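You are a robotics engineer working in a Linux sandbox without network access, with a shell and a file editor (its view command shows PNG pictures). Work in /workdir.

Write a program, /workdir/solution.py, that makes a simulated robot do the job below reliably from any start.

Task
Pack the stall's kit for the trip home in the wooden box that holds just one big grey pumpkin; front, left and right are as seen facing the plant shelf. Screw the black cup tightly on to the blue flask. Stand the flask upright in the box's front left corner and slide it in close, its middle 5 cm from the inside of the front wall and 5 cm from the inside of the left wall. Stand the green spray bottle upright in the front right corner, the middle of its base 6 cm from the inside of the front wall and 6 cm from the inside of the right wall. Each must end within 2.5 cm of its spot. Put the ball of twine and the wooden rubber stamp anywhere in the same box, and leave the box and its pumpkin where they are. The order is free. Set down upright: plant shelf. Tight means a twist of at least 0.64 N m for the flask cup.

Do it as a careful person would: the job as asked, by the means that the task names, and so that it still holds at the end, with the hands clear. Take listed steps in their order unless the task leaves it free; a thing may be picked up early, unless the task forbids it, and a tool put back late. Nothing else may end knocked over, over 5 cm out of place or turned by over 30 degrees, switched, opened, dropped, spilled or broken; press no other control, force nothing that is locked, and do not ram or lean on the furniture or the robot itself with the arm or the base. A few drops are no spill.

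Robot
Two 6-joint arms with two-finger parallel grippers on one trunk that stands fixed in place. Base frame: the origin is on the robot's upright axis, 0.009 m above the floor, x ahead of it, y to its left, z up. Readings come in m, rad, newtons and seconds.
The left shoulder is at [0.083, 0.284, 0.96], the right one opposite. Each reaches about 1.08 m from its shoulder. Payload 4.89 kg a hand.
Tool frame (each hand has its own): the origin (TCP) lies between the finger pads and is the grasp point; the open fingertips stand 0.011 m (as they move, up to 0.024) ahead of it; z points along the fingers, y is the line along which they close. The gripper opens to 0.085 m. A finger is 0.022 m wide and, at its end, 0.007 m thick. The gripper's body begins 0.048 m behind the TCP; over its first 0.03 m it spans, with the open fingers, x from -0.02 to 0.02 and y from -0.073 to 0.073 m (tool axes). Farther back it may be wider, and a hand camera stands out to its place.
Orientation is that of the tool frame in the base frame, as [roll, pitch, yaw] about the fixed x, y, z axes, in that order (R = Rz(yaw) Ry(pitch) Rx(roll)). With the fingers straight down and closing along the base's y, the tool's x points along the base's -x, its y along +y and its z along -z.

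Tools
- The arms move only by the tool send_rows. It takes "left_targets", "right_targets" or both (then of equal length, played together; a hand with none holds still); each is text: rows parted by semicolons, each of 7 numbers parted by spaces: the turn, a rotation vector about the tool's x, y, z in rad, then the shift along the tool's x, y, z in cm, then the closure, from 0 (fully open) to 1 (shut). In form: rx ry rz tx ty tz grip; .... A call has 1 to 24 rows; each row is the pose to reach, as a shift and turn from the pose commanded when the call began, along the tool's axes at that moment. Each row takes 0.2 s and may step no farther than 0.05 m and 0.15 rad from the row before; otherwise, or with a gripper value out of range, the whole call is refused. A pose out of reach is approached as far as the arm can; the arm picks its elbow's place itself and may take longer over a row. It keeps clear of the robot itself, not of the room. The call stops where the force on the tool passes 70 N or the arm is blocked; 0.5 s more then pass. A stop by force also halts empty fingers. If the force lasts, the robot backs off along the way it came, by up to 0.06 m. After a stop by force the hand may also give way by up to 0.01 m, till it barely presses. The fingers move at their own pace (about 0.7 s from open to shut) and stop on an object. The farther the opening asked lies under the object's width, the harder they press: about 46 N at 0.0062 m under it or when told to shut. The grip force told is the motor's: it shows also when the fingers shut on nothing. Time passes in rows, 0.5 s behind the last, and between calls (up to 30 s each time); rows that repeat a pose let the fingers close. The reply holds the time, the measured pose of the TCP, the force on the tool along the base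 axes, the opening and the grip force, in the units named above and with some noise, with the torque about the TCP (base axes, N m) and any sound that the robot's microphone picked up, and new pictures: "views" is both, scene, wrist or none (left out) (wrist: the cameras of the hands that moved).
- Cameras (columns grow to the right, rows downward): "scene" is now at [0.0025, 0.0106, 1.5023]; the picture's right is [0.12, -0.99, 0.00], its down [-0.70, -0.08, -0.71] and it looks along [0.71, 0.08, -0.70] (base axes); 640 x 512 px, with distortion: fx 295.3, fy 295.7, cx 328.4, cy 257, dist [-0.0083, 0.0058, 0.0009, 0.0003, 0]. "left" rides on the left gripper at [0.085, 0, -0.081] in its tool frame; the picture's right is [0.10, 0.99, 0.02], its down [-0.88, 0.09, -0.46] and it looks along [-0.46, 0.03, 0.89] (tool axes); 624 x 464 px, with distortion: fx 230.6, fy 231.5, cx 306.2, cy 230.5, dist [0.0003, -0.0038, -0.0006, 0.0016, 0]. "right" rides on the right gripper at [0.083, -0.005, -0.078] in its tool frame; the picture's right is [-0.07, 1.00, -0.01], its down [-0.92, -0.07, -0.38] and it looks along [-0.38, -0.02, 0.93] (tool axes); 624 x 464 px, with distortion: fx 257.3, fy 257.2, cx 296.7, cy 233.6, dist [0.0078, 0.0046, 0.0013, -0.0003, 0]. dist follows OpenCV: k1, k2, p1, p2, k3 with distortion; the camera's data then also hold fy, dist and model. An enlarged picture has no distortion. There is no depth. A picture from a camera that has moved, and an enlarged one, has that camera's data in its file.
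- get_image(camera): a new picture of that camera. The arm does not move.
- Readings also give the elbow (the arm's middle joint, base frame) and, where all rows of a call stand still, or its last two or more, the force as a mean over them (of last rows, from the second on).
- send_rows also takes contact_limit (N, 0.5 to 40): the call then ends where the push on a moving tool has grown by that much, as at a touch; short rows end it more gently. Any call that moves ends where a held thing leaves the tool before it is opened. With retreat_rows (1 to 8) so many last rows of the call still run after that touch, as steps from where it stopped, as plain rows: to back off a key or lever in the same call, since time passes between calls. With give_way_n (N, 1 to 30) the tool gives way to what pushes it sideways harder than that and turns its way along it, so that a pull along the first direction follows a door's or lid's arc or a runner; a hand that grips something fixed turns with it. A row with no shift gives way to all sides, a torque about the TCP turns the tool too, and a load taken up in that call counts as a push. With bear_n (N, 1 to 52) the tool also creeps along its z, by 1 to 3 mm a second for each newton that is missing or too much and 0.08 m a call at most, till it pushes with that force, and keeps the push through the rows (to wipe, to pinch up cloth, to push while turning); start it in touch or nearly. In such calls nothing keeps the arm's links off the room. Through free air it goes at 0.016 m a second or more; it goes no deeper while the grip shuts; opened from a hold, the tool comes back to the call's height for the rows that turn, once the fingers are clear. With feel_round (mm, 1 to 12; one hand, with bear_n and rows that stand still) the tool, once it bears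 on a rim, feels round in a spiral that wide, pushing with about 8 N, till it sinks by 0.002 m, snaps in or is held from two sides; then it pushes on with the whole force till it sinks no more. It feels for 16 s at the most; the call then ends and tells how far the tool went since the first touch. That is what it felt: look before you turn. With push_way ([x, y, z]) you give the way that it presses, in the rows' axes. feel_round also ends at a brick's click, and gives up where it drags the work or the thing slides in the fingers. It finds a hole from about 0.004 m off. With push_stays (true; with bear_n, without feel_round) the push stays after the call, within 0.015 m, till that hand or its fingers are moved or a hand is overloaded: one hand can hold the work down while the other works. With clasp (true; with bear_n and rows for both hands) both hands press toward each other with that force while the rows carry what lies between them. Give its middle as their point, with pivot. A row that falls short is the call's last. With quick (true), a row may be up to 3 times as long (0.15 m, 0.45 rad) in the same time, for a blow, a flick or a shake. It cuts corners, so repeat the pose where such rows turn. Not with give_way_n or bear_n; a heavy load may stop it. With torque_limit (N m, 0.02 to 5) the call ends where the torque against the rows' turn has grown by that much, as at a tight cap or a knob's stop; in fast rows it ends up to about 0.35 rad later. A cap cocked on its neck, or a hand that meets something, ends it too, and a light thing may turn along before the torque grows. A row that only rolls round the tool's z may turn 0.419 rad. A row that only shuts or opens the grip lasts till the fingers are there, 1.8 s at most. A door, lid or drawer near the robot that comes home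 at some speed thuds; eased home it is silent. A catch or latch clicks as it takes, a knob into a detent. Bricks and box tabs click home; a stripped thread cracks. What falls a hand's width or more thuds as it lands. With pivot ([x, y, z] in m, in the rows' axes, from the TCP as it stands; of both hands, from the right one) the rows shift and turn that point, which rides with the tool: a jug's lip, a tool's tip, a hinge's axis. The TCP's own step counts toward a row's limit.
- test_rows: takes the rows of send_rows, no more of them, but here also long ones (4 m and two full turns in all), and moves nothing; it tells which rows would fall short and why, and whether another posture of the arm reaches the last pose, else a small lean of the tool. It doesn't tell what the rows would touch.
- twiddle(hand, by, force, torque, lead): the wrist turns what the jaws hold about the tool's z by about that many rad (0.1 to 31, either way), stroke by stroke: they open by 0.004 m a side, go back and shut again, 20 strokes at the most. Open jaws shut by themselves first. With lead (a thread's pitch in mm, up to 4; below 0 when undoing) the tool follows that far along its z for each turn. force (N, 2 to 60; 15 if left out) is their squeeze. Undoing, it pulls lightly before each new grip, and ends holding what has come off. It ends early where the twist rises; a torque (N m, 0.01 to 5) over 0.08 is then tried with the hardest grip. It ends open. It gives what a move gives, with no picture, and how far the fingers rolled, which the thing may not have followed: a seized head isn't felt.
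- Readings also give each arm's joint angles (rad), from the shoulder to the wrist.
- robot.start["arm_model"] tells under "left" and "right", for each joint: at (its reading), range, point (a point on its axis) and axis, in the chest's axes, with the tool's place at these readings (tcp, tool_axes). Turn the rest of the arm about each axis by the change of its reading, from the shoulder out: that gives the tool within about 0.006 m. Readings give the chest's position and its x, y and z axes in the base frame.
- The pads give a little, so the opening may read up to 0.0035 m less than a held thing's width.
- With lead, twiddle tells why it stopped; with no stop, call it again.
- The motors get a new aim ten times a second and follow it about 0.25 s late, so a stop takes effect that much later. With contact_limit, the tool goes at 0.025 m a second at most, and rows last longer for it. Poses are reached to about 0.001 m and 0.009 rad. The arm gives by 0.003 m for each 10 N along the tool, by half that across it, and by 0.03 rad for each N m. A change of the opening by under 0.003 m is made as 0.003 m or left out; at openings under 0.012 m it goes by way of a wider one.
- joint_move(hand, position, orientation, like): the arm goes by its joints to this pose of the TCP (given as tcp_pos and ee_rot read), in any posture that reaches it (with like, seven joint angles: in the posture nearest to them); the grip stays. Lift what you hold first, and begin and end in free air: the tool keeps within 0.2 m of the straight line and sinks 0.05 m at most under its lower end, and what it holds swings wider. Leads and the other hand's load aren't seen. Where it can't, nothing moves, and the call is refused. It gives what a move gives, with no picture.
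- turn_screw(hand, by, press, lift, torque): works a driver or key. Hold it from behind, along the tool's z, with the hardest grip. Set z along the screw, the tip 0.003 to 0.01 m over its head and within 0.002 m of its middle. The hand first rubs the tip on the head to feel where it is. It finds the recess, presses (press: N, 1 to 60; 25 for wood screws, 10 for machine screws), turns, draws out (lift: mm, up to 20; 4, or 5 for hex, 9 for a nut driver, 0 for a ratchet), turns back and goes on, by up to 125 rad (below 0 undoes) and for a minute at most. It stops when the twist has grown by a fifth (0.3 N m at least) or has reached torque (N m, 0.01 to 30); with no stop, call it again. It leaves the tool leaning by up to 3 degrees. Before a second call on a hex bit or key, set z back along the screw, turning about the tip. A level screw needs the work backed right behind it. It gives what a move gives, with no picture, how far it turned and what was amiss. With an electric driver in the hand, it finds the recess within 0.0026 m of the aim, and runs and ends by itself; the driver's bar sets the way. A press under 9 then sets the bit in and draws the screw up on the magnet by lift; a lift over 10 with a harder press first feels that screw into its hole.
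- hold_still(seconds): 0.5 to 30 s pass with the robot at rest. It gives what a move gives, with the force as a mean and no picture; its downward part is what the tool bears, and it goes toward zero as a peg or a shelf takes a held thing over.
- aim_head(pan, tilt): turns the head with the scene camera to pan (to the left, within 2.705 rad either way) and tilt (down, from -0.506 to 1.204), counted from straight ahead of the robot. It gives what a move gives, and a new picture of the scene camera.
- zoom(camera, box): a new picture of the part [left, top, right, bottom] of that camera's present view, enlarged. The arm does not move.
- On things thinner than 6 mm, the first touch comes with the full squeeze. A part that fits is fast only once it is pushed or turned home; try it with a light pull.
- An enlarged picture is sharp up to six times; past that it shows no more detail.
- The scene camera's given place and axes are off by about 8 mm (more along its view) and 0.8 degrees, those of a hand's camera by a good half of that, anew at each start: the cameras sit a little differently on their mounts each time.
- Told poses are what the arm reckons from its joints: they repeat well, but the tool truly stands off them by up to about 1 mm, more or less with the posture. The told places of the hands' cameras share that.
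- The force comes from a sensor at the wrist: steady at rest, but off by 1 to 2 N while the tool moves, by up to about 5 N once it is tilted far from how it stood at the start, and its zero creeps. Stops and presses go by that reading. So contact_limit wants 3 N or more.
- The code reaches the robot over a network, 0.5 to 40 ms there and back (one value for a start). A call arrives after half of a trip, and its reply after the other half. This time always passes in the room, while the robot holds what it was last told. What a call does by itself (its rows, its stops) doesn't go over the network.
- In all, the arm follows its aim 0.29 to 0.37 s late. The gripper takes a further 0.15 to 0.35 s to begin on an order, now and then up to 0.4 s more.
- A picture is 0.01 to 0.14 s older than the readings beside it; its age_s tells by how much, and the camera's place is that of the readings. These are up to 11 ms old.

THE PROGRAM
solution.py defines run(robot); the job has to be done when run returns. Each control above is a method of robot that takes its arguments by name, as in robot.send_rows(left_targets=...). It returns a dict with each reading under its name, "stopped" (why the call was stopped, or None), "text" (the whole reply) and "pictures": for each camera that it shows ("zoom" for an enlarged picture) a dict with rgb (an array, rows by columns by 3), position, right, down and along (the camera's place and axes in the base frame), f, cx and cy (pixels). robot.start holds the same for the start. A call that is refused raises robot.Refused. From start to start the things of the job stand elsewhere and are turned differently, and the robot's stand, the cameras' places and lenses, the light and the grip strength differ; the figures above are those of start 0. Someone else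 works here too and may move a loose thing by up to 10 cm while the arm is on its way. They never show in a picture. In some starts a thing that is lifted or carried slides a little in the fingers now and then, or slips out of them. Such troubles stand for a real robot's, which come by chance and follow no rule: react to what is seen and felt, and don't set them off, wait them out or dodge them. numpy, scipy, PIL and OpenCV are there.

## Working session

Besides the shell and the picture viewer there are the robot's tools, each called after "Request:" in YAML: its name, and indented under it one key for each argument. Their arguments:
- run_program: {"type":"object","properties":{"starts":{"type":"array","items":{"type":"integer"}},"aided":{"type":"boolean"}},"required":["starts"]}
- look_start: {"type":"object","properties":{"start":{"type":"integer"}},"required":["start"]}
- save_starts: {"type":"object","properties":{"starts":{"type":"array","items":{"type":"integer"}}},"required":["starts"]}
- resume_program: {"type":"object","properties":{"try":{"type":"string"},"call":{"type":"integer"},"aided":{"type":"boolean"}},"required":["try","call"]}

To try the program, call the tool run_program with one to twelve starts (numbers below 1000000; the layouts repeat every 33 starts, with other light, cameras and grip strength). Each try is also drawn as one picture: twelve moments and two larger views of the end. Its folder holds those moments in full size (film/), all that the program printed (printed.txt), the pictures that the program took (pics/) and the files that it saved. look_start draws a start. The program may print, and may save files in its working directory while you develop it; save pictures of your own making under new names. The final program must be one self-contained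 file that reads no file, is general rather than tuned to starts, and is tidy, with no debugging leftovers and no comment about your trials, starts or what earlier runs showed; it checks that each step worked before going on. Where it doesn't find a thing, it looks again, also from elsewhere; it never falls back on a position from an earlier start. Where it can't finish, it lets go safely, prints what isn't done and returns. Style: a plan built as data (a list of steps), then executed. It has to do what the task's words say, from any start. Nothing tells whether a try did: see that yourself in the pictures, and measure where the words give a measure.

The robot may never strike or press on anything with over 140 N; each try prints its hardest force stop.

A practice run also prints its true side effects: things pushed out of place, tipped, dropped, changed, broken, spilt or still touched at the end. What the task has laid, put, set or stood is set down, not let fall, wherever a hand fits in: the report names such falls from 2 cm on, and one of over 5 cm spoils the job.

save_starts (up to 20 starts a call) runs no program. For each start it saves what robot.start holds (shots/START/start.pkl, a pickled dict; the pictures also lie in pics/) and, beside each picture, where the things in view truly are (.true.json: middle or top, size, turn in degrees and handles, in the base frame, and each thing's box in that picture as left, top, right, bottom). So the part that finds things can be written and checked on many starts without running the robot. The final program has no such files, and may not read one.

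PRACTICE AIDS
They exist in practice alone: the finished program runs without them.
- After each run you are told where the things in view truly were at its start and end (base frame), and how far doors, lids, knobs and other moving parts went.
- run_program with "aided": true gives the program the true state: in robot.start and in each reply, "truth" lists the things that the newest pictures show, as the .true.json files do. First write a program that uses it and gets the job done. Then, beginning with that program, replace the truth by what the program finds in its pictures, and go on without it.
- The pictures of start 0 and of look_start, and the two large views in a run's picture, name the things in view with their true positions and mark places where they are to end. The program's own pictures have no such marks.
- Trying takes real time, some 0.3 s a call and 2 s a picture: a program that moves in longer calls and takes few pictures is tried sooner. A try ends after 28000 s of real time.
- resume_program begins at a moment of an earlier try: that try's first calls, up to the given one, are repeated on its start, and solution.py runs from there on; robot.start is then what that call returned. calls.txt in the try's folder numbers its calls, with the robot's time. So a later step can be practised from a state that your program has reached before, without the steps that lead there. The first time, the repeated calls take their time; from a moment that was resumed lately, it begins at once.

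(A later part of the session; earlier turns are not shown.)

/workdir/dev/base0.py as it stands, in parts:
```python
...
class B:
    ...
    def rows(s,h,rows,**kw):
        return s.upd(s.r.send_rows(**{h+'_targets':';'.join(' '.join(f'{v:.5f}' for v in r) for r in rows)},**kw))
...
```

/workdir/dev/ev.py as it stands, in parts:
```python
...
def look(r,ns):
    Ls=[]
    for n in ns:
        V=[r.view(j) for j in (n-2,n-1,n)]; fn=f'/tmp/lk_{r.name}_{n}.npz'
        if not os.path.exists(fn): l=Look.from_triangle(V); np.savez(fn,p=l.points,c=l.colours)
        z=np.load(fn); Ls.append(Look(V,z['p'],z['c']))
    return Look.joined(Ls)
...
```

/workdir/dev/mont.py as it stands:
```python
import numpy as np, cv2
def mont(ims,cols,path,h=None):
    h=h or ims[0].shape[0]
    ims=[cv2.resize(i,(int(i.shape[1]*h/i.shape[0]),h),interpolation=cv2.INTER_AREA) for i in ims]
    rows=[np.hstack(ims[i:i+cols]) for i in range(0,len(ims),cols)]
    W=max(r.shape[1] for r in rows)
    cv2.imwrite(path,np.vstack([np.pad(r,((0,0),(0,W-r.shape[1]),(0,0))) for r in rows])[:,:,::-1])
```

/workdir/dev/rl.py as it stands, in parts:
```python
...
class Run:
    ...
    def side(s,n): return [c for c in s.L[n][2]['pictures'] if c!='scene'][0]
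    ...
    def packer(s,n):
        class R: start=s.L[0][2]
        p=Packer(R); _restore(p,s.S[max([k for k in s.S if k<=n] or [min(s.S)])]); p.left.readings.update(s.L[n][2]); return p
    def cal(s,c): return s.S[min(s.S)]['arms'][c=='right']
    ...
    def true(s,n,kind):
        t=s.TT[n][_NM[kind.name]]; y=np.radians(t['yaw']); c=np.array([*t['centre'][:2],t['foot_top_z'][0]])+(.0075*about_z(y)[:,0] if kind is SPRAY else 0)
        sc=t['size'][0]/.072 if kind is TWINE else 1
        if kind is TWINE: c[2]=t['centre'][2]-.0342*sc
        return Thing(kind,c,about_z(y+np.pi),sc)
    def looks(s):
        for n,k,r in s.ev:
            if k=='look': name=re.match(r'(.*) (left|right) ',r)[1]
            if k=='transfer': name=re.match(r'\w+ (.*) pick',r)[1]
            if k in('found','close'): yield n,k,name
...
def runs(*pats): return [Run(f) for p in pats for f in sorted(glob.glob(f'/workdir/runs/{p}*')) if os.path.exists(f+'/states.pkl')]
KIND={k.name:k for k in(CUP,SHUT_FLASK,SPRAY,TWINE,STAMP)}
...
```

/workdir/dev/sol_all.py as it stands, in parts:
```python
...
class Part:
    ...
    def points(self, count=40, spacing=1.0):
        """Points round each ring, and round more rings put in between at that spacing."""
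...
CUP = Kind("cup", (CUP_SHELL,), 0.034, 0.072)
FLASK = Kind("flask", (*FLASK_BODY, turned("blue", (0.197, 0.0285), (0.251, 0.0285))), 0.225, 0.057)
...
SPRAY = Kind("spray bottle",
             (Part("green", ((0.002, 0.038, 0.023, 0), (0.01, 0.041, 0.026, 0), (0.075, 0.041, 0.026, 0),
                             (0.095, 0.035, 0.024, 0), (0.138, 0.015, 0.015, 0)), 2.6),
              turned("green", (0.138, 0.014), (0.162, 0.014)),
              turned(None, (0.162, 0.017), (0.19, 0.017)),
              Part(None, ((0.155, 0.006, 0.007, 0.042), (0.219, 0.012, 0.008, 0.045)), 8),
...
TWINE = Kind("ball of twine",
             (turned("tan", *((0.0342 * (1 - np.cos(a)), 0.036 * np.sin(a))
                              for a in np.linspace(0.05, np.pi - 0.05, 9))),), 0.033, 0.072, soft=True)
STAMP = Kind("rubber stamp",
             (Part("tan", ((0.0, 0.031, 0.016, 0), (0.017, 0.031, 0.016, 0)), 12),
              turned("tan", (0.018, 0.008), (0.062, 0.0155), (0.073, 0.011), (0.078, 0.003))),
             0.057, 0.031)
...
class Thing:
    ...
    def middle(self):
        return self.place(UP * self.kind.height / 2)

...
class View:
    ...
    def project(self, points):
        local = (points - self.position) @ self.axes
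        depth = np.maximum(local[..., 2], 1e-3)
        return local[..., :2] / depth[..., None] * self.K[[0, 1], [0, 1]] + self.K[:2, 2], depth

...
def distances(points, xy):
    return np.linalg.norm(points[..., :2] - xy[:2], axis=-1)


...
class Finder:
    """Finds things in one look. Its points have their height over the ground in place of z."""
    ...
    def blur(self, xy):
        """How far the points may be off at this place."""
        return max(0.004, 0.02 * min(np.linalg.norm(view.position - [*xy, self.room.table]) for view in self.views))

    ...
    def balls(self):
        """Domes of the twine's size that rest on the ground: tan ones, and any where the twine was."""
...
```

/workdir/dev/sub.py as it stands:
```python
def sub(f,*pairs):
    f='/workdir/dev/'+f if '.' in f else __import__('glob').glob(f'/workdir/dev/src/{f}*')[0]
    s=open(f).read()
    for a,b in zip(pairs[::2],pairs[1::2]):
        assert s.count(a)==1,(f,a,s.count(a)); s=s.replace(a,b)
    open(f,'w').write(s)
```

```bash
cd /workdir/dev && cat summ.py rl.py sub.py fake.py
```

```text
import pickle,sys,glob,re,numpy as np
np.set_printoptions(precision=1,suppress=True,linewidth=200)
NM={'flask':'vacuum flask','cup':'flask cup','spray bottle':'plant mister','ball of twine':'twine ball','rubber stamp':'rubber stamp'}
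for f in sorted(glob.glob(f'/workdir/runs/{sys.argv[1]}*')):
    L=pickle.load(open(f+'/log.pkl','rb')); T={}; TT=[]
    for k,kw,d in L:
        for t in d.get('truth') or []: T[t['name']+('_top' if 'top' in t else '')]=t
        TT.append(dict(T))
    o='== '+f.split('/')[-1]
    if T:
        b=T['left wooden box_top']; a=np.radians(b['yaw']+90); R=np.array([[np.cos(a),-np.sin(a)],[np.sin(a),np.cos(a)]])
        loc=lambda c:(np.array(c[:2])-b['top'][:2])@R+[.24,0]
        m=T['plant mister']; y=np.radians(m['yaw'])
        o+=f" flask {1e3*(loc(T['vacuum flask']['centre'])-[.05,.105])} spray {1e3*(loc(np.array(m['centre'][:2])+.0075*np.array([np.cos(y),np.sin(y)]))-[.06,-.095])}"
    print(o); o='  '
    for l in open(f+'/dbg.txt'):
        m=re.match(r'\[(\d+) \d+s\] (\w+) (.*)',l)
        if not m:
            if l.startswith('   !!') or not l.startswith(('    cand','   TRUE','   flask','   vac','   twine','   rubber','   plant')): o+='\n   '+l.strip()[:200]
            continue
        n,k,r=int(m[1]),m[2],m[3]
        if k=='transfer': name=re.match(r'\w+ (.*) pick',r)[1]; side=r.split()[0]; o+=f" |{n} {side[0]}:{name.split()[-1]} c{r.split()[-1]} l{np.degrees(float(re.search(r'(\S+) *\] put',r)[1])):.0f}"; n0=None
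        elif k=='hold' and n0 is None: n0=n
        elif k=='down':
            o+=f" dz{1e3*float(r.replace('[',' ').split()[3]):.0f}"
            if T:
                rel=lambda n:np.array(TT[n][NM[name]]['centre'])[2]-L[n][2][side+'_tcp_pos'][2]
                s=[1e3*(rel(n0)-rel(j)) for j in range(n0+1,n+1)]
                if max(np.abs(s))>2.5: o+=f" slid{np.round(s).astype(int)}"
                if TT[n][NM[name]]['tilt']>2: o+=f" tilt{TT[n][NM[name]]['tilt']}"
        elif k=='mishap': o+=f"\n   MISHAP[{n}] {r[:110]}\n  "
        elif k=='twiddle': o+=' tw'+re.search(r'rolled: (\S+)',r)[1]
        elif k=='twist': o+=' twist'+(re.search(r'row (\d+)',r) or [0,'-'])[1]+' g'+re.search(r'grip_force: (\d+)',r)[1]
        elif k in('found','close') and r.strip()=='None': o+=f' NOT{k}[{n}]'
        elif k=='close' and T:
            e=np.array(re.search(r'err \[(.*)\]',r)[1].split(),float)
            if np.hypot(*e)>2.5: o+=f' err{e}'
        elif k in('hang','note'): o+=' '+r.strip()
    print(o)
# run loader
import sys,pickle,glob,re,os,time
sys.path.insert(0,'/workdir/dev')
open('/workdir/dev/sol_all.py','w').write(''.join(open(f).read() for f in sorted(glob.glob('/workdir/dev/src/*.py'))+['/workdir/dev/wrap.py']))
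import sol_all
from sol_all import *
from sol_all import _D,_NM,_restore,_fmt
from mont import mont
class Run:
    def __init__(s,name):
        s.name=name.split('/')[-1]; s.dir=f'/workdir/runs/{s.name}'; s.L=pickle.load(open(s.dir+'/log.pkl','rb')); s.S=pickle.load(open(s.dir+'/states.pkl','rb'))
        files={c:sorted(glob.glob(f'{s.dir}/pics/*_{c}.png'),key=lambda f:int(f.split('/')[-1].split('_')[0])) for c in('left','right','scene')}; s.F={}; s.TT=[]; T={}
        for n,(k,kw,d) in enumerate(s.L):
            for c in d['pictures']: s.F[n,c]=files[c].pop(0)
            for t in d.get('truth') or []: T[t['name']+('_top' if 'top' in t else '')]=t
            s.TT.append(dict(T))
        s.ev=[(int(m[1]),m[2],m[3]) for l in open(s.dir+'/dbg.txt') if (m:=re.match(r'\[(\d+) \d+s\] (\w+) (.*)',l))]
    def side(s,n): return [c for c in s.L[n][2]['pictures'] if c!='scene'][0]
    def rgb(s,n,c=None): return cv2.imread(s.F[n,c or s.side(n)])[:,:,::-1].copy()
    def packer(s,n):
        class R: start=s.L[0][2]
        p=Packer(R); _restore(p,s.S[max([k for k in s.S if k<=n] or [min(s.S)])]); p.left.readings.update(s.L[n][2]); return p
    def cal(s,c): return s.S[min(s.S)]['arms'][c=='right']
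    def view(s,n):
        c=s.side(n); d=s.L[n][2]
        return View({**d['pictures'][c],'rgb':s.rgb(n)},s.cal(c)[0],np.array(d[c+'_tcp_pos']),Rotation.from_euler('xyz',d[c+'_ee_rot']).as_matrix(),d[c+'_gripper_width'])
    def true(s,n,kind):
        t=s.TT[n][_NM[kind.name]]; y=np.radians(t['yaw']); c=np.array([*t['centre'][:2],t['foot_top_z'][0]])+(.0075*about_z(y)[:,0] if kind is SPRAY else 0)
        sc=t['size'][0]/.072 if kind is TWINE else 1
        if kind is TWINE: c[2]=t['centre'][2]-.0342*sc
        return Thing(kind,c,about_z(y+np.pi),sc)
    def looks(s):
        for n,k,r in s.ev:
            if k=='look': name=re.match(r'(.*) (left|right) ',r)[1]
            if k=='transfer': name=re.match(r'\w+ (.*) pick',r)[1]
            if k in('found','close'): yield n,k,name
    def grips(s):
        for i,(n,k,r) in enumerate(s.ev):
            if k=='transfer' and s.ev[i+2][1]=='hold': yield s.ev[i+2][0],re.match(r'\w+ (.*) pick',r)[1]
def runs(*pats): return [Run(f) for p in pats for f in sorted(glob.glob(f'/workdir/runs/{p}*')) if os.path.exists(f+'/states.pkl')]
KIND={k.name:k for k in(CUP,SHUT_FLASK,SPRAY,TWINE,STAMP)}
def draw(im,v,t,col=(255,0,0)):
    for p in t.kind.parts: cv2.polylines(im,[cv2.convexHull(np.clip(v.project(t.place(p.points()))[0],-3000,3000).round().astype(np.int32))],True,col)
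    return im
NM=_NM; fmt=_fmt; D=_D
def sub(f,*pairs):
    f='/workdir/dev/'+f if '.' in f else __import__('glob').glob(f'/workdir/dev/src/{f}*')[0]
    s=open(f).read()
    for a,b in zip(pairs[::2],pairs[1::2]):
        assert s.count(a)==1,(f,a,s.count(a)); s=s.replace(a,b)
    open(f,'w').write(s)
# kinematic dry run: real survey data for the map, truth for the things; checks the planner only
import sys,pickle,time,os
sys.path.insert(0,'/workdir/dev')
from truth import *
import sol_all
from sol_all import *
from sol_all import _D,_NM
FT=Look.from_triangle
class Fake:
    replay=True
    class Refused(Exception): pass
    def __init__(s,st): s.start=st; s.d={k:v for k,v in st.items() if k!='pictures'}
    def send_rows(s,**kw):
        for h in('left','right'):
            if h+'_targets' in kw:
                rows=np.array([[float(v) for v in r.split()] for r in kw[h+'_targets'].split(';')]); assert len(rows)<=24
                a=np.vstack([np.zeros(7),rows]); assert np.linalg.norm(np.diff(a[:,3:6],axis=0),axis=1).max()<=5
                r=Rotation.from_rotvec(a[:,:3]); assert (r[:-1].inv()*r[1:]).magnitude().max()<=.15
                R=Rotation.from_euler('xyz',s.d[h+'_ee_rot']); s.d[h+'_tcp_pos']=s.d[h+'_tcp_pos']+R.apply(rows[-1,3:6])/100; s.d[h+'_ee_rot']=(R*r[-1]).as_euler('xyz')
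                s.d[h+'_gripper_width']=.085*(1-rows[-1,6]); s.d['time']+=.2*len(rows)+.5
        return {**s.d,'stopped':'asked' if 'torque_limit' in kw else None,'text':''}
    def twiddle(s,**kw): return {**s.d,'stopped':'asked','text':''}
def survey(p,s):
    fn=f'/workdir/dev/cache{s}.pkl'
    if not os.path.exists(fn):
        M=pickle.load(open('/workdir/dev/mounts005.pkl','rb')); P={}
        for c in('left','right'):
            V=[View(l['pic'],M[s,c],*l['pose'],.085) for l in pickle.load(open(f'/workdir/runs/005_start{s}/log.pkl','rb')) if l['cam']==c]
            for v in V: v.facing=-UP
            P[c]=Look.joined([FT(V[k:k+3]) for k in range(0,len(V),3)]).points
        pickle.dump(P,open(fn,'wb'))
    P=pickle.load(open(fn,'rb')); T=truth(s); z=T['flask cup']['foot_top_z'][0]
    P['left'][:,2]+=z-flat_levels(P['left'])[0]
    r=p.room=Room(P['left']); b=find_box(P['right']); P['right'][:,2]+=z-.031-b.origin[2]; r.box=find_box(P['right']); r.absorb(P['right'][~r.on_table[cells(P['right'])]])
    for k in (FLASK,SPRAY,CUP,TWINE,STAMP):
        t=T[_NM[k.name]]; y=np.radians(t['yaw']); c=np.array([*t['centre'][:2],z])+(.0075*about_z(y)[:,0] if k is SPRAY else 0)
        r.note(Thing(k,c,about_z(y),t['size'][0]/.072 if k is TWINE else 1))
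    p.right.follow(p.right.rest)
if __name__=='__main__':
    Arm.triangle=lambda s,st,span:None; Look.from_triangle=classmethod(lambda c,v:Look([],np.zeros((0,3),np.float32),np.zeros((0,3))))
    Finder.find=lambda s,n:s.room.things.get(n)
    Packer.check_hold=lambda *a:None; Packer.touch_down=lambda s,arm,st:arm.follow(st)
    for s in map(int,sys.argv[1:]):
        Packer.survey=lambda p:survey(p,s); os.makedirs(f'/tmp/fake{s}',exist_ok=True); os.chdir(f'/tmp/fake{s}'); _D.n=0
        sol_all.run(Fake(start(s))); print('==',s); os.system("grep -vE 'found|close|twi[sd]|mark|look' dbg.txt | cut -c1-170")
```

```bash
cd /workdir/dev && cat ev.py && time ALL=1 python ev.py balls 009 2>&1 | tail -30 | cut -c1-400
```

```text
from rl import *
# ev.py KINDWORD runs... : true score / error and best false score for each look at that kind, plus surveys
kinds=[k for k in KIND if any(w in k for w in sys.argv[1].split(','))]
def look(r,ns):
    Ls=[]
    for n in ns:
        V=[r.view(j) for j in (n-2,n-1,n)]; fn=f'/tmp/lk_{r.name}_{n}.npz'
        if not os.path.exists(fn): l=Look.from_triangle(V); np.savez(fn,p=l.points,c=l.colours)
        z=np.load(fn); Ls.append(Look(V,z['p'],z['c']))
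    return Look.joined(Ls)
if __name__=='__main__':
  for r in runs(*sys.argv[2:]):
    n0=min(r.S); sv=[n for n,c in r.F if c=='left' and 0<n<=n0][2::3]
    for name in kinds:
        o=f'{r.name[:3]}/{r.name[9:]} {name[-5:]}:'; worst=(0,0)
        for n,k,nm in [(n0,'survey',name)]+list(r.looks()):
            if nm!=name and not os.environ.get('ALL'): continue
            p=r.packer(n)
            if k=='survey' or nm!=name: p.room.things.pop(name,None)
            F=Finder(p.room,look(r,sv if k=='survey' else [n]),r.cal(r.side(n))[1]); t=r.true(n,KIND[name])
            C=list({CUP.name:F.cups,FLASK.name:F.flasks,SPRAY.name:F.bottles,TWINE.name:F.balls,STAMP.name:F.stamps}[name]())
            good=[c for c in C if distances(c[0].middle,t.middle)<.025]; bad=max([c[1] for c in C if distances(c[0].middle,t.middle)>=.025]+[0]); worst=max(worst,(bad,n))
            if nm!=name: continue
            if good:
                g=max(good,key=lambda c:c[1]); o+=f' {k[0]}{n if g[1]<1.15 else ""}:{g[1]:.1f}/{1e3*distances(g[0].middle,t.middle):.0f}'
                if name==SPRAY.name: o+=f'/{(np.degrees(g[0].yaw-t.yaw)+180)%360-180:.0f}d'
                if name==TWINE.name: o+=f'/{72*(g[0].scale-t.scale):+.0f}'
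            else: o+=f' {k[0]}{n}:NONE'
        print(o,f'| false {worst[0]:.2f}@{worst[1]}')
real	0m0.474s
user	0m0.595s
sys	0m0.078s
```

View /workdir/start0/pics/000_scene.png

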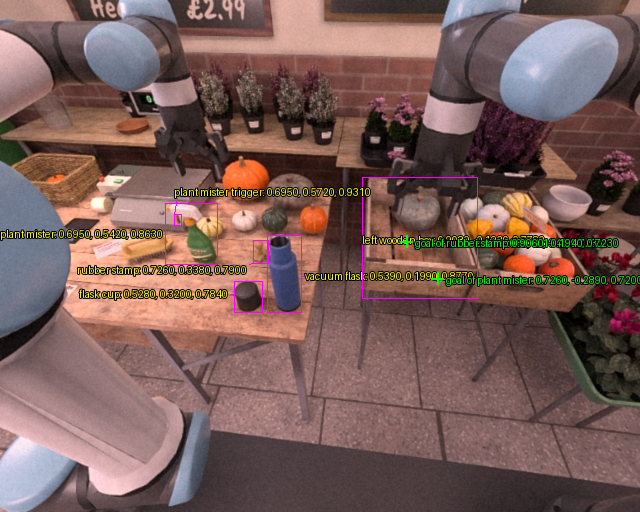

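```bash
cd /workdir/dev && cat > fp.py <<'EOF'
from ev import *
# fp.py kindword threshold runs : montage of false candidates (top) and weak true ones
name=[k for k in KIND if sys.argv[1] in k][0]; thr=float(sys.argv[2]); ims=[]
for r in runs(*sys.argv[3:]):
    n0=min(r.S); sv=[n for n,c in r.F if c=='left' and 0<n<=n0][2::3]
    for n,k,nm in [(n0,'survey',name)]+list(r.looks()):
        p=r.packer(n)
        if k=='survey' or nm!=name: p.room.things.pop(name,None)
        L=look(r,sv if k=='survey' else [n]); F=Finder(p.room,L,r.cal(r.side(n))[1]); t=r.true(n,KIND[name])
        for c,s in {CUP.name:F.cups,FLASK.name:F.flasks,SPRAY.name:F.bottles,TWINE.name:F.balls,STAMP.name:F.stamps}[name]():
            ok=distances(c.middle,t.middle)<.025
            if not ok and s>thr:
                v=min(L.views,key=lambda v:distances(v.position,c.middle)); u=v.project(c.middle)[0]
                im=cv2.resize(cv2.getRectSubPix(v.rgb,(80,80),tuple(map(float,u))),(160,160)); cv2.putText(im,f'{r.name[9:]}@{n}{k[0]} {s:.2f}',(2,12),0,.42,(255,255,0)); ims.append((s,im))
ims=[im for s,im in sorted(ims,key=lambda x:-x[0])][:24]; print(len(ims))
ims+=[np.zeros((160,160,3),np.uint8)]*(-len(ims)%8)
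cv2.imwrite('/tmp/fp.png',np.vstack([np.hstack(ims[i:i+8]) for i in range(0,len(ims),8)])[:,:,::-1])
EOF
time python fp.py twine .6 009
```

```text
15
real	0m12.724s
user	0m14.502s
sys	0m0.507s
```

View /tmp/fp.png

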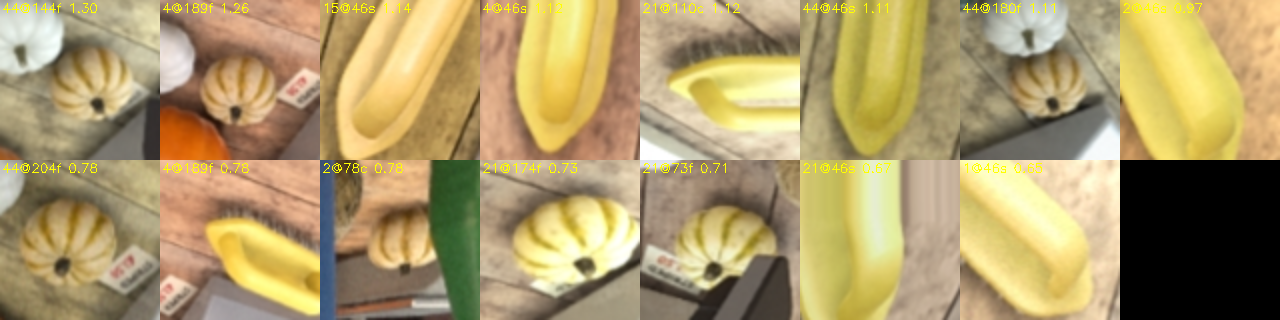

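```bash
cd /workdir/dev && cat > fp2.py <<'EOF'
from ev import *
name=TWINE.name; ims=[]; rows=[]
for r in runs(*sys.argv[1:]):
    n0=min(r.S); sv=[n for n,c in r.F if c=='left' and 0<n<=n0][2::3]
    for n,k,nm in [(n0,'survey',name)]+list(r.looks()):
        p=r.packer(n)
        if k=='survey' or nm!=name: p.room.things.pop(name,None)
        L=look(r,sv if k=='survey' else [n]); F=Finder(p.room,L,r.cal(r.side(n))[1]); t=r.true(n,KIND[name]); seen=[]
        for c,s in sorted(F.balls(),key=lambda c:-c[1]):
            ok=distances(c.middle,t.middle)<.025
            if any(distances(c.middle,x)<.02 for x in seen): continue
            seen.append(c.middle)
            if (ok and nm==name) or (not ok and s>.6):
                m=(distances(F.points,c.middle)<.028*c.scale)&(F.points[:,2]>.03)
                hsv=cv2.cvtColor((F.colours[m][None]/255/F.white).astype(np.float32),cv2.COLOR_RGB2HSV)[0]
                g=(np.abs(F.points[:,2])<.005)&(distances(F.points,c.middle)<.15); gv=np.median(F.colours[g].max(1))/255
                top=np.percentile(F.points[m,2],90)
                d=distances(F.points,c.middle); ring=(d>.036*c.scale+.008)&(d<.036*c.scale+.025); 
                res=np.linalg.norm((F.points[m]-[*c.middle[:2],.0342*c.scale])/[1,1,.96],axis=1)-.036*c.scale
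                rows.append((ok,f'{r.name[9:]:>2}@{n:3}{k[0]} s{s:.2f} d{72*c.scale:.0f} top{1e3*top:.0f} h{np.median(hsv[:,0]):.0f} s{np.median(hsv[:,1]):.2f}±{hsv[:,1].std():.2f} v{np.median(hsv[:,2]):.2f}±{hsv[:,2].std():.2f} rel{np.median(hsv[:,2])/gv:.2f} res{1e3*res.std():.1f}'))
                if ok:
                    v=min(L.views,key=lambda v:distances(v.position,c.middle)); u=v.project(c.middle)[0]
                    im=cv2.resize(cv2.getRectSubPix(v.rgb,(100,100),tuple(map(float,u))),(120,120)); cv2.putText(im,f'{r.name[9:]}@{n}{k[0]} {s:.2f}',(2,12),0,.4,(255,255,0)); ims.append(im)
for ok,s in sorted(rows,key=lambda r:r[0]): print('T' if ok else 'F',s)
ims+=[np.zeros((120,120,3),np.uint8)]*(-len(ims)%10)
cv2.imwrite('/tmp/fp.png',np.vstack([np.hstack(ims[i:i+10]) for i in range(0,len(ims),10)])[:,:,::-1])
EOF
python fp2.py 009
```

```text
F  1@ 46s s0.65 d75 top79 h60 s0.41±0.12 v0.92±0.10 rel1.02 res10.6
F 15@ 46s s1.14 d78 top83 h54 s0.45±0.09 v0.83±0.08 rel1.14 res8.3
F  2@ 46s s0.97 d83 top80 h62 s0.44±0.10 v0.83±0.08 rel0.88 res9.3
F  2@ 78c s0.78 d67 top68 h48 s0.15±0.12 v0.62±0.21 rel0.69 res5.1
F 21@ 46s s0.67 d83 top78 h66 s0.44±0.14 v0.82±0.11 rel1.07 res9.3
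F 21@ 73f s0.71 d68 top61 h70 s0.25±0.15 v0.86±0.10 rel1.46 res2.3
F 21@110c s1.12 d65 top73 h58 s0.52±0.09 v0.85±0.06 rel0.98 res12.6
F 21@174f s0.73 d70 top61 h69 s0.25±0.13 v0.90±0.21 rel1.26 res4.5
F  4@ 46s s1.12 d62 top68 h58 s0.57±0.10 v0.87±0.10 rel1.01 res9.2
F  4@189f s1.26 d59 top53 h47 s0.30±0.17 v0.76±0.08 rel0.96 res3.0
F  4@189f s0.78 d59 top53 h54 s0.67±0.07 v0.82±0.03 rel1.01 res4.3
F 44@ 46s s1.11 d74 top77 h58 s0.59±0.10 v0.72±0.09 rel1.03 res9.9
F 44@144f s1.30 d73 top61 h44 s0.37±0.11 v0.76±0.12 rel1.15 res3.9
F 44@180f s1.11 d76 top63 h43 s0.34±0.09 v0.82±0.11 rel1.24 res3.9
F 44@204f s0.78 d70 top60 h49 s0.28±0.16 v0.78±0.07 rel1.24 res3.4
T  1@ 46s s1.69 d70 top67 h42 s0.25±0.04 v0.74±0.06 rel0.87 res5.5
T  1@126f s1.63 d70 top66 h43 s0.27±0.05 v0.67±0.05 rel0.84 res2.7
T  1@132c s1.54 d70 top65 h45 s0.25±0.05 v0.63±0.07 rel0.80 res1.9
T  1@146f s1.28 d70 top67 h40 s0.30±0.02 v0.61±0.06 rel1.17 res3.0
T 15@ 46s s1.72 d77 top75 h47 s0.29±0.03 v0.56±0.05 rel0.87 res5.4
T 15@129f s1.48 d77 top72 h47 s0.32±0.04 v0.52±0.04 rel0.83 res2.1
T 15@140f s1.31 d78 top76 h47 s0.29±0.04 v0.49±0.05 rel0.79 res2.7
T 15@145c s1.44 d79 top75 h48 s0.28±0.05 v0.42±0.06 rel0.72 res1.9
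T 15@159f s1.40 d79 top76 h48 s0.26±0.04 v0.53±0.05 rel0.81 res3.1
T 15@166c s1.54 d78 top75 h48 s0.29±0.06 v0.50±0.07 rel0.75 res1.6
T 15@181f s1.27 d79 top77 h48 s0.30±0.03 v0.47±0.03 rel0.95 res3.5
T  2@ 46s s1.72 d77 top74 h49 s0.33±0.07 v0.58±0.03 rel0.76 res4.5
T  2@129f s1.41 d77 top74 h45 s0.36±0.07 v0.59±0.03 rel0.74 res3.9
T  2@134c s1.37 d79 top74 h47 s0.31±0.07 v0.57±0.05 rel0.70 res2.4
T  2@148f s1.24 d77 top77 h44 s0.40±0.03 v0.54±0.08 rel0.98 res5.2
T  2@152f s1.27 d78 top76 h44 s0.39±0.03 v0.58±0.05 rel1.07 res5.6
T 21@ 46s s1.70 d74 top76 h51 s0.29±0.05 v0.64±0.06 rel0.96 res5.2
T 21@130f s1.80 d76 top72 h50 s0.30±0.05 v0.62±0.05 rel0.95 res2.1
T 21@135c s1.44 d77 top69 h51 s0.30±0.08 v0.63±0.07 rel0.88 res1.2
T 21@149f s1.08 d76 top75 h49 s0.32±0.05 v0.53±0.04 rel0.91 res5.1
T 21@156c s1.28 d77 top70 h47 s0.31±0.08 v0.61±0.07 rel0.89 res1.1
T 21@170f s1.65 d77 top74 h44 s0.34±0.04 v0.65±0.04 rel1.31 res3.8
T  4@ 46s s1.70 d72 top72 h39 s0.24±0.05 v0.52±0.06 rel0.67 res4.8
T  4@140f s1.38 d75 top70 h41 s0.27±0.06 v0.47±0.03 rel0.68 res2.8
T  4@146c s1.38 d76 top70 h43 s0.26±0.06 v0.48±0.05 rel0.66 res1.4
T  4@161f s1.62 d75 top75 h40 s0.29±0.03 v0.50±0.05 rel1.08 res3.4
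T 44@ 46s s1.63 d75 top70 h48 s0.29±0.03 v0.50±0.03 rel0.82 res5.0
T 44@129f s1.60 d76 top73 h44 s0.28±0.02 v0.53±0.04 rel0.81 res2.1
T 44@134c s1.13 d76 top70 h43 s0.28±0.05 v0.43±0.05 rel0.77 res1.2
T 44@144f s1.20 d76 top73 h45 s0.25±0.03 v0.51±0.03 rel0.80 res1.9
T 44@149c s1.39 d75 top71 h44 s0.26±0.04 v0.44±0.05 rel0.73 res1.3
T 44@163f s0.61 d74 top73 h44 s0.26±0.03 v0.50±0.03 rel1.03 res3.2
T 44@167f s0.82 d74 top74 h45 s0.25±0.02 v0.49±0.04 rel1.01 res4.0
T 44@172f s1.01 d78 top76 h44 s0.28±0.03 v0.43±0.04 rel1.01 res4.5
T 44@176f s0.92 d74 top73 h45 s0.26±0.03 v0.52±0.04 rel1.05 res2.3
```

```bash
cd /workdir/dev && python - <<'EOF'
from sub import sub
sub('fp2.py',"""h{np.median(hsv[:,0]):.0f} s{np.median(hsv[:,1]):.2f}±{hsv[:,1].std():.2f} v{np.median(hsv[:,2]):.2f}±{hsv[:,2].std():.2f} rel{np.median(hsv[:,2])/gv:.2f} res{1e3*res.std():.1f}""",
"""iq{np.ptp(np.percentile(hsv[:,1],[20,80])):.2f} sv{np.ptp(np.percentile(hsv[:,1]*hsv[:,2],[15,85])):.3f} up{np.ptp(np.percentile(hsv[:,1]*hsv[:,2],[50,90])):.3f} p90{np.percentile(hsv[:,1]*hsv[:,2],90):.2f} res{np.std(res)/F.blur(c.middle[:2]):.2f}""")
EOF
python fp2.py 009 | awk '{printf "%s | ", $0; if (NR%2==0) print ""}'
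```

```text
F  1@ 46s s0.65 d75 top79 iq0.23 sv0.211 up0.094 p900.45 res1.16 | F 15@ 46s s1.14 d78 top83 iq0.17 sv0.125 up0.071 p900.42 res0.90 | 
F  2@ 46s s0.97 d83 top80 iq0.14 sv0.104 up0.060 p900.41 res1.06 | F  2@ 78c s0.78 d67 top68 iq0.23 sv0.195 up0.174 p900.25 res0.41 | 
F 21@ 46s s0.67 d83 top78 iq0.28 sv0.193 up0.054 p900.42 res0.99 | F 21@ 73f s0.71 d68 top61 iq0.21 sv0.167 up0.141 p900.36 res0.20 | 
F 21@110c s1.12 d65 top73 iq0.15 sv0.124 up0.046 p900.50 res0.98 | F 21@174f s0.73 d70 top61 iq0.17 sv0.193 up0.140 p900.35 res0.35 | 
F  4@ 46s s1.12 d62 top68 iq0.18 sv0.136 up0.085 p900.56 res1.01 | F  4@189f s1.26 d59 top53 iq0.31 sv0.221 up0.168 p900.39 res0.24 | 
F  4@189f s0.78 d59 top53 iq0.06 sv0.062 up0.011 p900.56 res0.38 | F 44@ 46s s1.11 d74 top77 iq0.17 sv0.121 up0.066 p900.48 res1.15 | 
F 44@144f s1.30 d73 top61 iq0.18 sv0.112 up0.069 p900.34 res0.33 | F 44@180f s1.11 d76 top63 iq0.13 sv0.110 up0.069 p900.34 res0.31 | 
F 44@204f s0.78 d70 top60 iq0.26 sv0.204 up0.186 p900.40 res0.31 | T  1@ 46s s1.69 d70 top67 iq0.08 sv0.068 up0.039 p900.22 res0.63 | 
T  1@126f s1.63 d70 top66 iq0.09 sv0.060 up0.027 p900.20 res0.30 | T  1@132c s1.54 d70 top65 iq0.08 sv0.044 up0.023 p900.18 res0.42 | 
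T  1@146f s1.28 d70 top67 iq0.04 sv0.051 up0.021 p900.21 res0.34 | T 15@ 46s s1.72 d77 top75 iq0.05 sv0.022 up0.013 p900.17 res0.55 | 
T 15@129f s1.48 d77 top72 iq0.06 sv0.019 up0.009 p900.17 res0.25 | T 15@140f s1.31 d78 top76 iq0.07 sv0.023 up0.014 p900.16 res0.31 | 
T 15@145c s1.44 d79 top75 iq0.07 sv0.032 up0.019 p900.14 res0.42 | T 15@159f s1.40 d79 top76 iq0.05 sv0.021 up0.012 p900.15 res0.35 | 
T 15@166c s1.54 d78 top75 iq0.09 sv0.027 up0.013 p900.16 res0.36 | T 15@181f s1.27 d79 top77 iq0.05 sv0.027 up0.015 p900.16 res0.39 | 
T  2@ 46s s1.72 d77 top74 iq0.13 sv0.086 up0.062 p900.25 res0.51 | T  2@129f s1.41 d77 top74 iq0.14 sv0.087 up0.034 p900.25 res0.48 | 
T  2@134c s1.37 d79 top74 iq0.12 sv0.066 up0.043 p900.22 res0.54 | T  2@148f s1.24 d77 top77 iq0.05 sv0.075 up0.050 p900.26 res0.59 | 
T  2@152f s1.27 d78 top76 iq0.05 sv0.074 up0.046 p900.27 res0.64 | T 21@ 46s s1.70 d74 top76 iq0.08 sv0.040 up0.019 p900.20 res0.52 | 
T 21@130f s1.80 d76 top72 iq0.09 sv0.037 up0.019 p900.21 res0.25 | T 21@135c s1.44 d77 top69 iq0.14 sv0.076 up0.032 p900.22 res0.29 | 
T 21@149f s1.08 d76 top75 iq0.09 sv0.035 up0.019 p900.19 res0.60 | T 21@156c s1.28 d77 top70 iq0.15 sv0.077 up0.031 p900.21 res0.28 | 
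T 21@170f s1.65 d77 top74 iq0.06 sv0.055 up0.028 p900.25 res0.46 | T  4@ 46s s1.70 d72 top72 iq0.08 sv0.034 up0.020 p900.14 res0.53 | 
T  4@140f s1.38 d75 top70 iq0.11 sv0.051 up0.027 p900.15 res0.33 | T  4@146c s1.38 d76 top70 iq0.12 sv0.050 up0.030 p900.15 res0.34 | 
T  4@161f s1.62 d75 top75 iq0.05 sv0.057 up0.030 p900.18 res0.40 | T 44@ 46s s1.63 d75 top70 iq0.05 sv0.037 up0.021 p900.16 res0.57 | 
T 44@129f s1.60 d76 top73 iq0.04 sv0.021 up0.014 p900.16 res0.27 | T 44@134c s1.13 d76 top70 iq0.08 sv0.029 up0.016 p900.14 res0.30 | 
T 44@144f s1.20 d76 top73 iq0.04 sv0.023 up0.012 p900.14 res0.23 | T 44@149c s1.39 d75 top71 iq0.06 sv0.032 up0.019 p900.13 res0.30 | 
T 44@163f s0.61 d74 top73 iq0.03 sv0.027 up0.007 p900.14 res0.38 | T 44@167f s0.82 d74 top74 iq0.02 sv0.025 up0.011 p900.13 res0.46 | 
T 44@172f s1.01 d78 top76 iq0.06 sv0.024 up0.008 p900.12 res0.53 | T 44@176f s0.92 d74 top73 iq0.04 sv0.025 up0.012 p900.15 res0.27 | 
```

```bash
cd /workdir/dev && python - <<'EOF'
import pickle,glob,numpy as np
np.set_printoptions(precision=2,suppress=True,linewidth=200)
for f in sorted(glob.glob('/workdir/runs/009*')):
    L=pickle.load(open(f+'/log.pkl','rb'))
    i=[n for n,l in enumerate(L) if l[0]=='twiddle'][0]
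    print(f[-7:],L[i][2]['stopped'],' | '.join(f"{L[n][2]['left_ft_torque'][2]:.2f}/{L[n][2]['right_ft_torque'][2]:.2f} g{L[n][2]['left_grip_force']:.0f} z{1e3*(L[n][2]['left_tcp_pos'][2]-L[i-1][2]['left_tcp_pos'][2]):.1f} j{L[n][2]['left_joint angles'][-1]:.2f}" for n in range(i-1,i+5)))
print(L[i][2]['text']); print([k for k in L[i][2]])
EOF
```

```text
Traceback (most recent call last):
  File "<stdin>", line 6, in <module>
  File "<stdin>", line 6, in <genexpr>
KeyError: 'left_ft_torque'
```

```bash
cd /workdir/dev && python - <<'EOF'
import pickle,glob,numpy as np
np.set_printoptions(precision=2,suppress=True,linewidth=200)
for f in sorted(glob.glob('/workdir/runs/009*')):
    L=pickle.load(open(f+'/log.pkl','rb'))
    i=[n for n,l in enumerate(L) if l[0]=='twiddle'][0]
    g=lambda n,k:L[n][2].get(k,[np.nan]*3)[2]
    print(f[-7:],L[i][2]['stopped'][:30],' | '.join(f"{g(n,'left_ft_torque'):.2f}/{g(n,'right_ft_torque'):.2f} g{L[n][2]['left_grip_force']:.0f} z{1e3*(L[n][2]['left_tcp_pos'][2]-L[i-1][2]['left_tcp_pos'][2]):.1f} j{L[n][2]['left_joint angles'][-1]:.2f}" for n in range(i-1,i+4)))
print(L[i][2]['text']); print([k for k in L[i][2]]);  print(L[i+2][2]['text'])
EOF
```

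```text
Traceback (most recent call last):
  File "<stdin>", line 7, in <module>
  File "<stdin>", line 7, in <genexpr>
KeyError: 'left_grip_force'
```

```bash
cd /workdir/dev && python - <<'EOF'
import pickle,glob,numpy as np
np.set_printoptions(precision=2,suppress=True,linewidth=200)
for f in sorted(glob.glob('/workdir/runs/009*')):
    L=pickle.load(open(f+'/log.pkl','rb'))
    i=[n for n,l in enumerate(L) if l[0]=='twiddle'][0]
    g=lambda n,k:L[n][2].get(k,[np.nan]*3)[2]
    print(f[-7:],L[i][2]['stopped'][:30],' | '.join(f"{g(n,'left_ft_torque'):.2f} g{L[n][2]['left_grip_force']:.0f} z{1e3*(L[n][2]['left_tcp_pos'][2]-L[i-1][2]['left_tcp_pos'][2]):.1f} j{L[n][2]['left_joint angles'][-1]:.2f}" for n in range(i-1,i+5) if 'left_grip_force' in L[n][2]))
print(L[i][2]['text']); print([k for k in L[i][2]]);  print(L[i+2][2]['text'])
EOF
```

```text
_start1 the twist at the wrist rose to 0.02 g0 z0.0 j-0.01 | 0.00 g0 z-1.3 j-0.12 | 0.01 g70 z-1.0 j-0.12 | 0.08 g70 z-1.0 j-0.15
start15 the twist at the wrist rose to 0.00 g0 z0.0 j-0.00 | -0.02 g0 z-1.1 j0.33 | -0.01 g67 z-0.8 j0.34 | 0.28 g66 z-1.0 j0.05
_start2 the twist at the wrist rose to 0.01 g0 z0.0 j-0.01 | -0.01 g0 z-0.8 j0.29 | -0.01 g68 z-0.5 j0.29 | 0.32 g68 z-0.6 j0.01
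start21 the twist at the wrist rose to 0.04 g0 z0.0 j-0.01 | 0.01 g0 z-1.5 j0.16 | 0.00 g77 z-1.1 j0.16 | 0.08 g76 z-1.2 j-0.05
_start4 the twist at the wrist rose to 0.02 g0 z0.0 j-0.01 | 0.00 g0 z-0.7 j0.33 | 0.01 g49 z-0.5 j0.33 | 0.31 g48 z-0.6 j0.06
start44 the twist at the wrist rose to 0.00 g0 z0.0 j-0.01 | -0.02 g0 z-1.9 j0.11 | 0.00 g33 z-1.6 j0.11 | 0.08 g32 z-1.7 j-0.10
time: 241.9
left_tcp_pos: [0.473, 0.0863, 1.0032]
left_ee_rot: [-3.14, -0.011, 2.829]
left_force: [-0.9, 0.2, 0.0]
left_mean force: [-0.8, 0.1, -0.09]
left_ft_torque: [-0.01, -0.12, -0.02]
left_gripper_width: 0.0853
left_grip_force: 0.1
left_joint angles: [0.424, 0.113, 0.0, 1.812, 1.915, 1.569, 0.11]
left_elbow: [0.101, 0.394, 1.3819]
right_tcp_pos: [0.4693, 0.0839, 0.942]
right_ee_rot: [3.126, 1.405, -2.271]
right_force: [-1.4, 1.1, -3.3]
right_mean force: [-2.01, 1.01, -3.04]
right_ft_torque: [0.6, -0.17, -0.13]
right_gripper_width: 0.0732
right_grip_force: 32.4
right_joint angles: [0.559, 0.761, 0.0, 2.182, 4.339, 1.248, -0.054]
right_elbow: [0.3051, -0.259, 1.268]
chest position: [-0.0, -0.0001, 0.9601]
chest axes: [[1.0, 0.0, 0.0], [0.0, 1.0, 0.0], [0.0, 0.0, 1.0]]
head pan, tilt: [0.056, 0.693]
fingers rolled: 5.777
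strokes: 5
stopped: the twist at the wrist rose to the torque asked for
['stopped', 'text', 'time', 'left_tcp_pos', 'left_ee_rot', 'left_force', 'left_mean force', 'left_ft_torque', 'left_gripper_width', 'left_grip_force', 'left_joint angles', 'left_elbow', 'right_tcp_pos', 'right_ee_rot', 'right_force', 'right_mean force', 'right_ft_torque', 'right_gripper_width', 'right_grip_force', 'right_joint angles', 'right_elbow', 'chest position', 'chest axes', 'head pan, tilt', 'fingers rolled', 'strokes', 'truth', 'pictures']
time: 244.1
left_tcp_pos: [0.4729, 0.0862, 1.0035]
left_ee_rot: [-3.138, -0.011, 2.827]
left_force: [-1.0, -0.3, -0.1]
left_mean force: [-0.65, 0.14, 0.1]
left_ft_torque: [-0.01, -0.12, 0.0]
left_gripper_width: 0.0735
left_grip_force: 32.9
left_joint angles: [0.422, 0.113, 0.0, 1.81, 1.915, 1.567, 0.11]
left_elbow: [0.101, 0.394, 1.3819]
right_tcp_pos: [0.4693, 0.0839, 0.942]
right_ee_rot: [3.126, 1.405, -2.271]
right_force: [-1.7, 0.4, -3.0]
right_mean force: [-1.66, 0.62, -3.21]
right_ft_torque: [0.29, 0.04, -0.14]
right_gripper_width: 0.0732
right_grip_force: 33.0
right_joint angles: [0.559, 0.761, 0.0, 2.182, 4.337, 1.248, -0.054]
right_elbow: [0.3051, -0.259, 1.268]
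left joints allow a turn about the tool's z of: [3.142, -2.793]
chest position: [-0.0, -0.0001, 0.9601]
chest axes: [[1.0, 0.0, 0.0], [0.0, 1.0, 0.0], [0.0, 0.0, 1.0]]
head pan, tilt: [0.056, 0.693]
```

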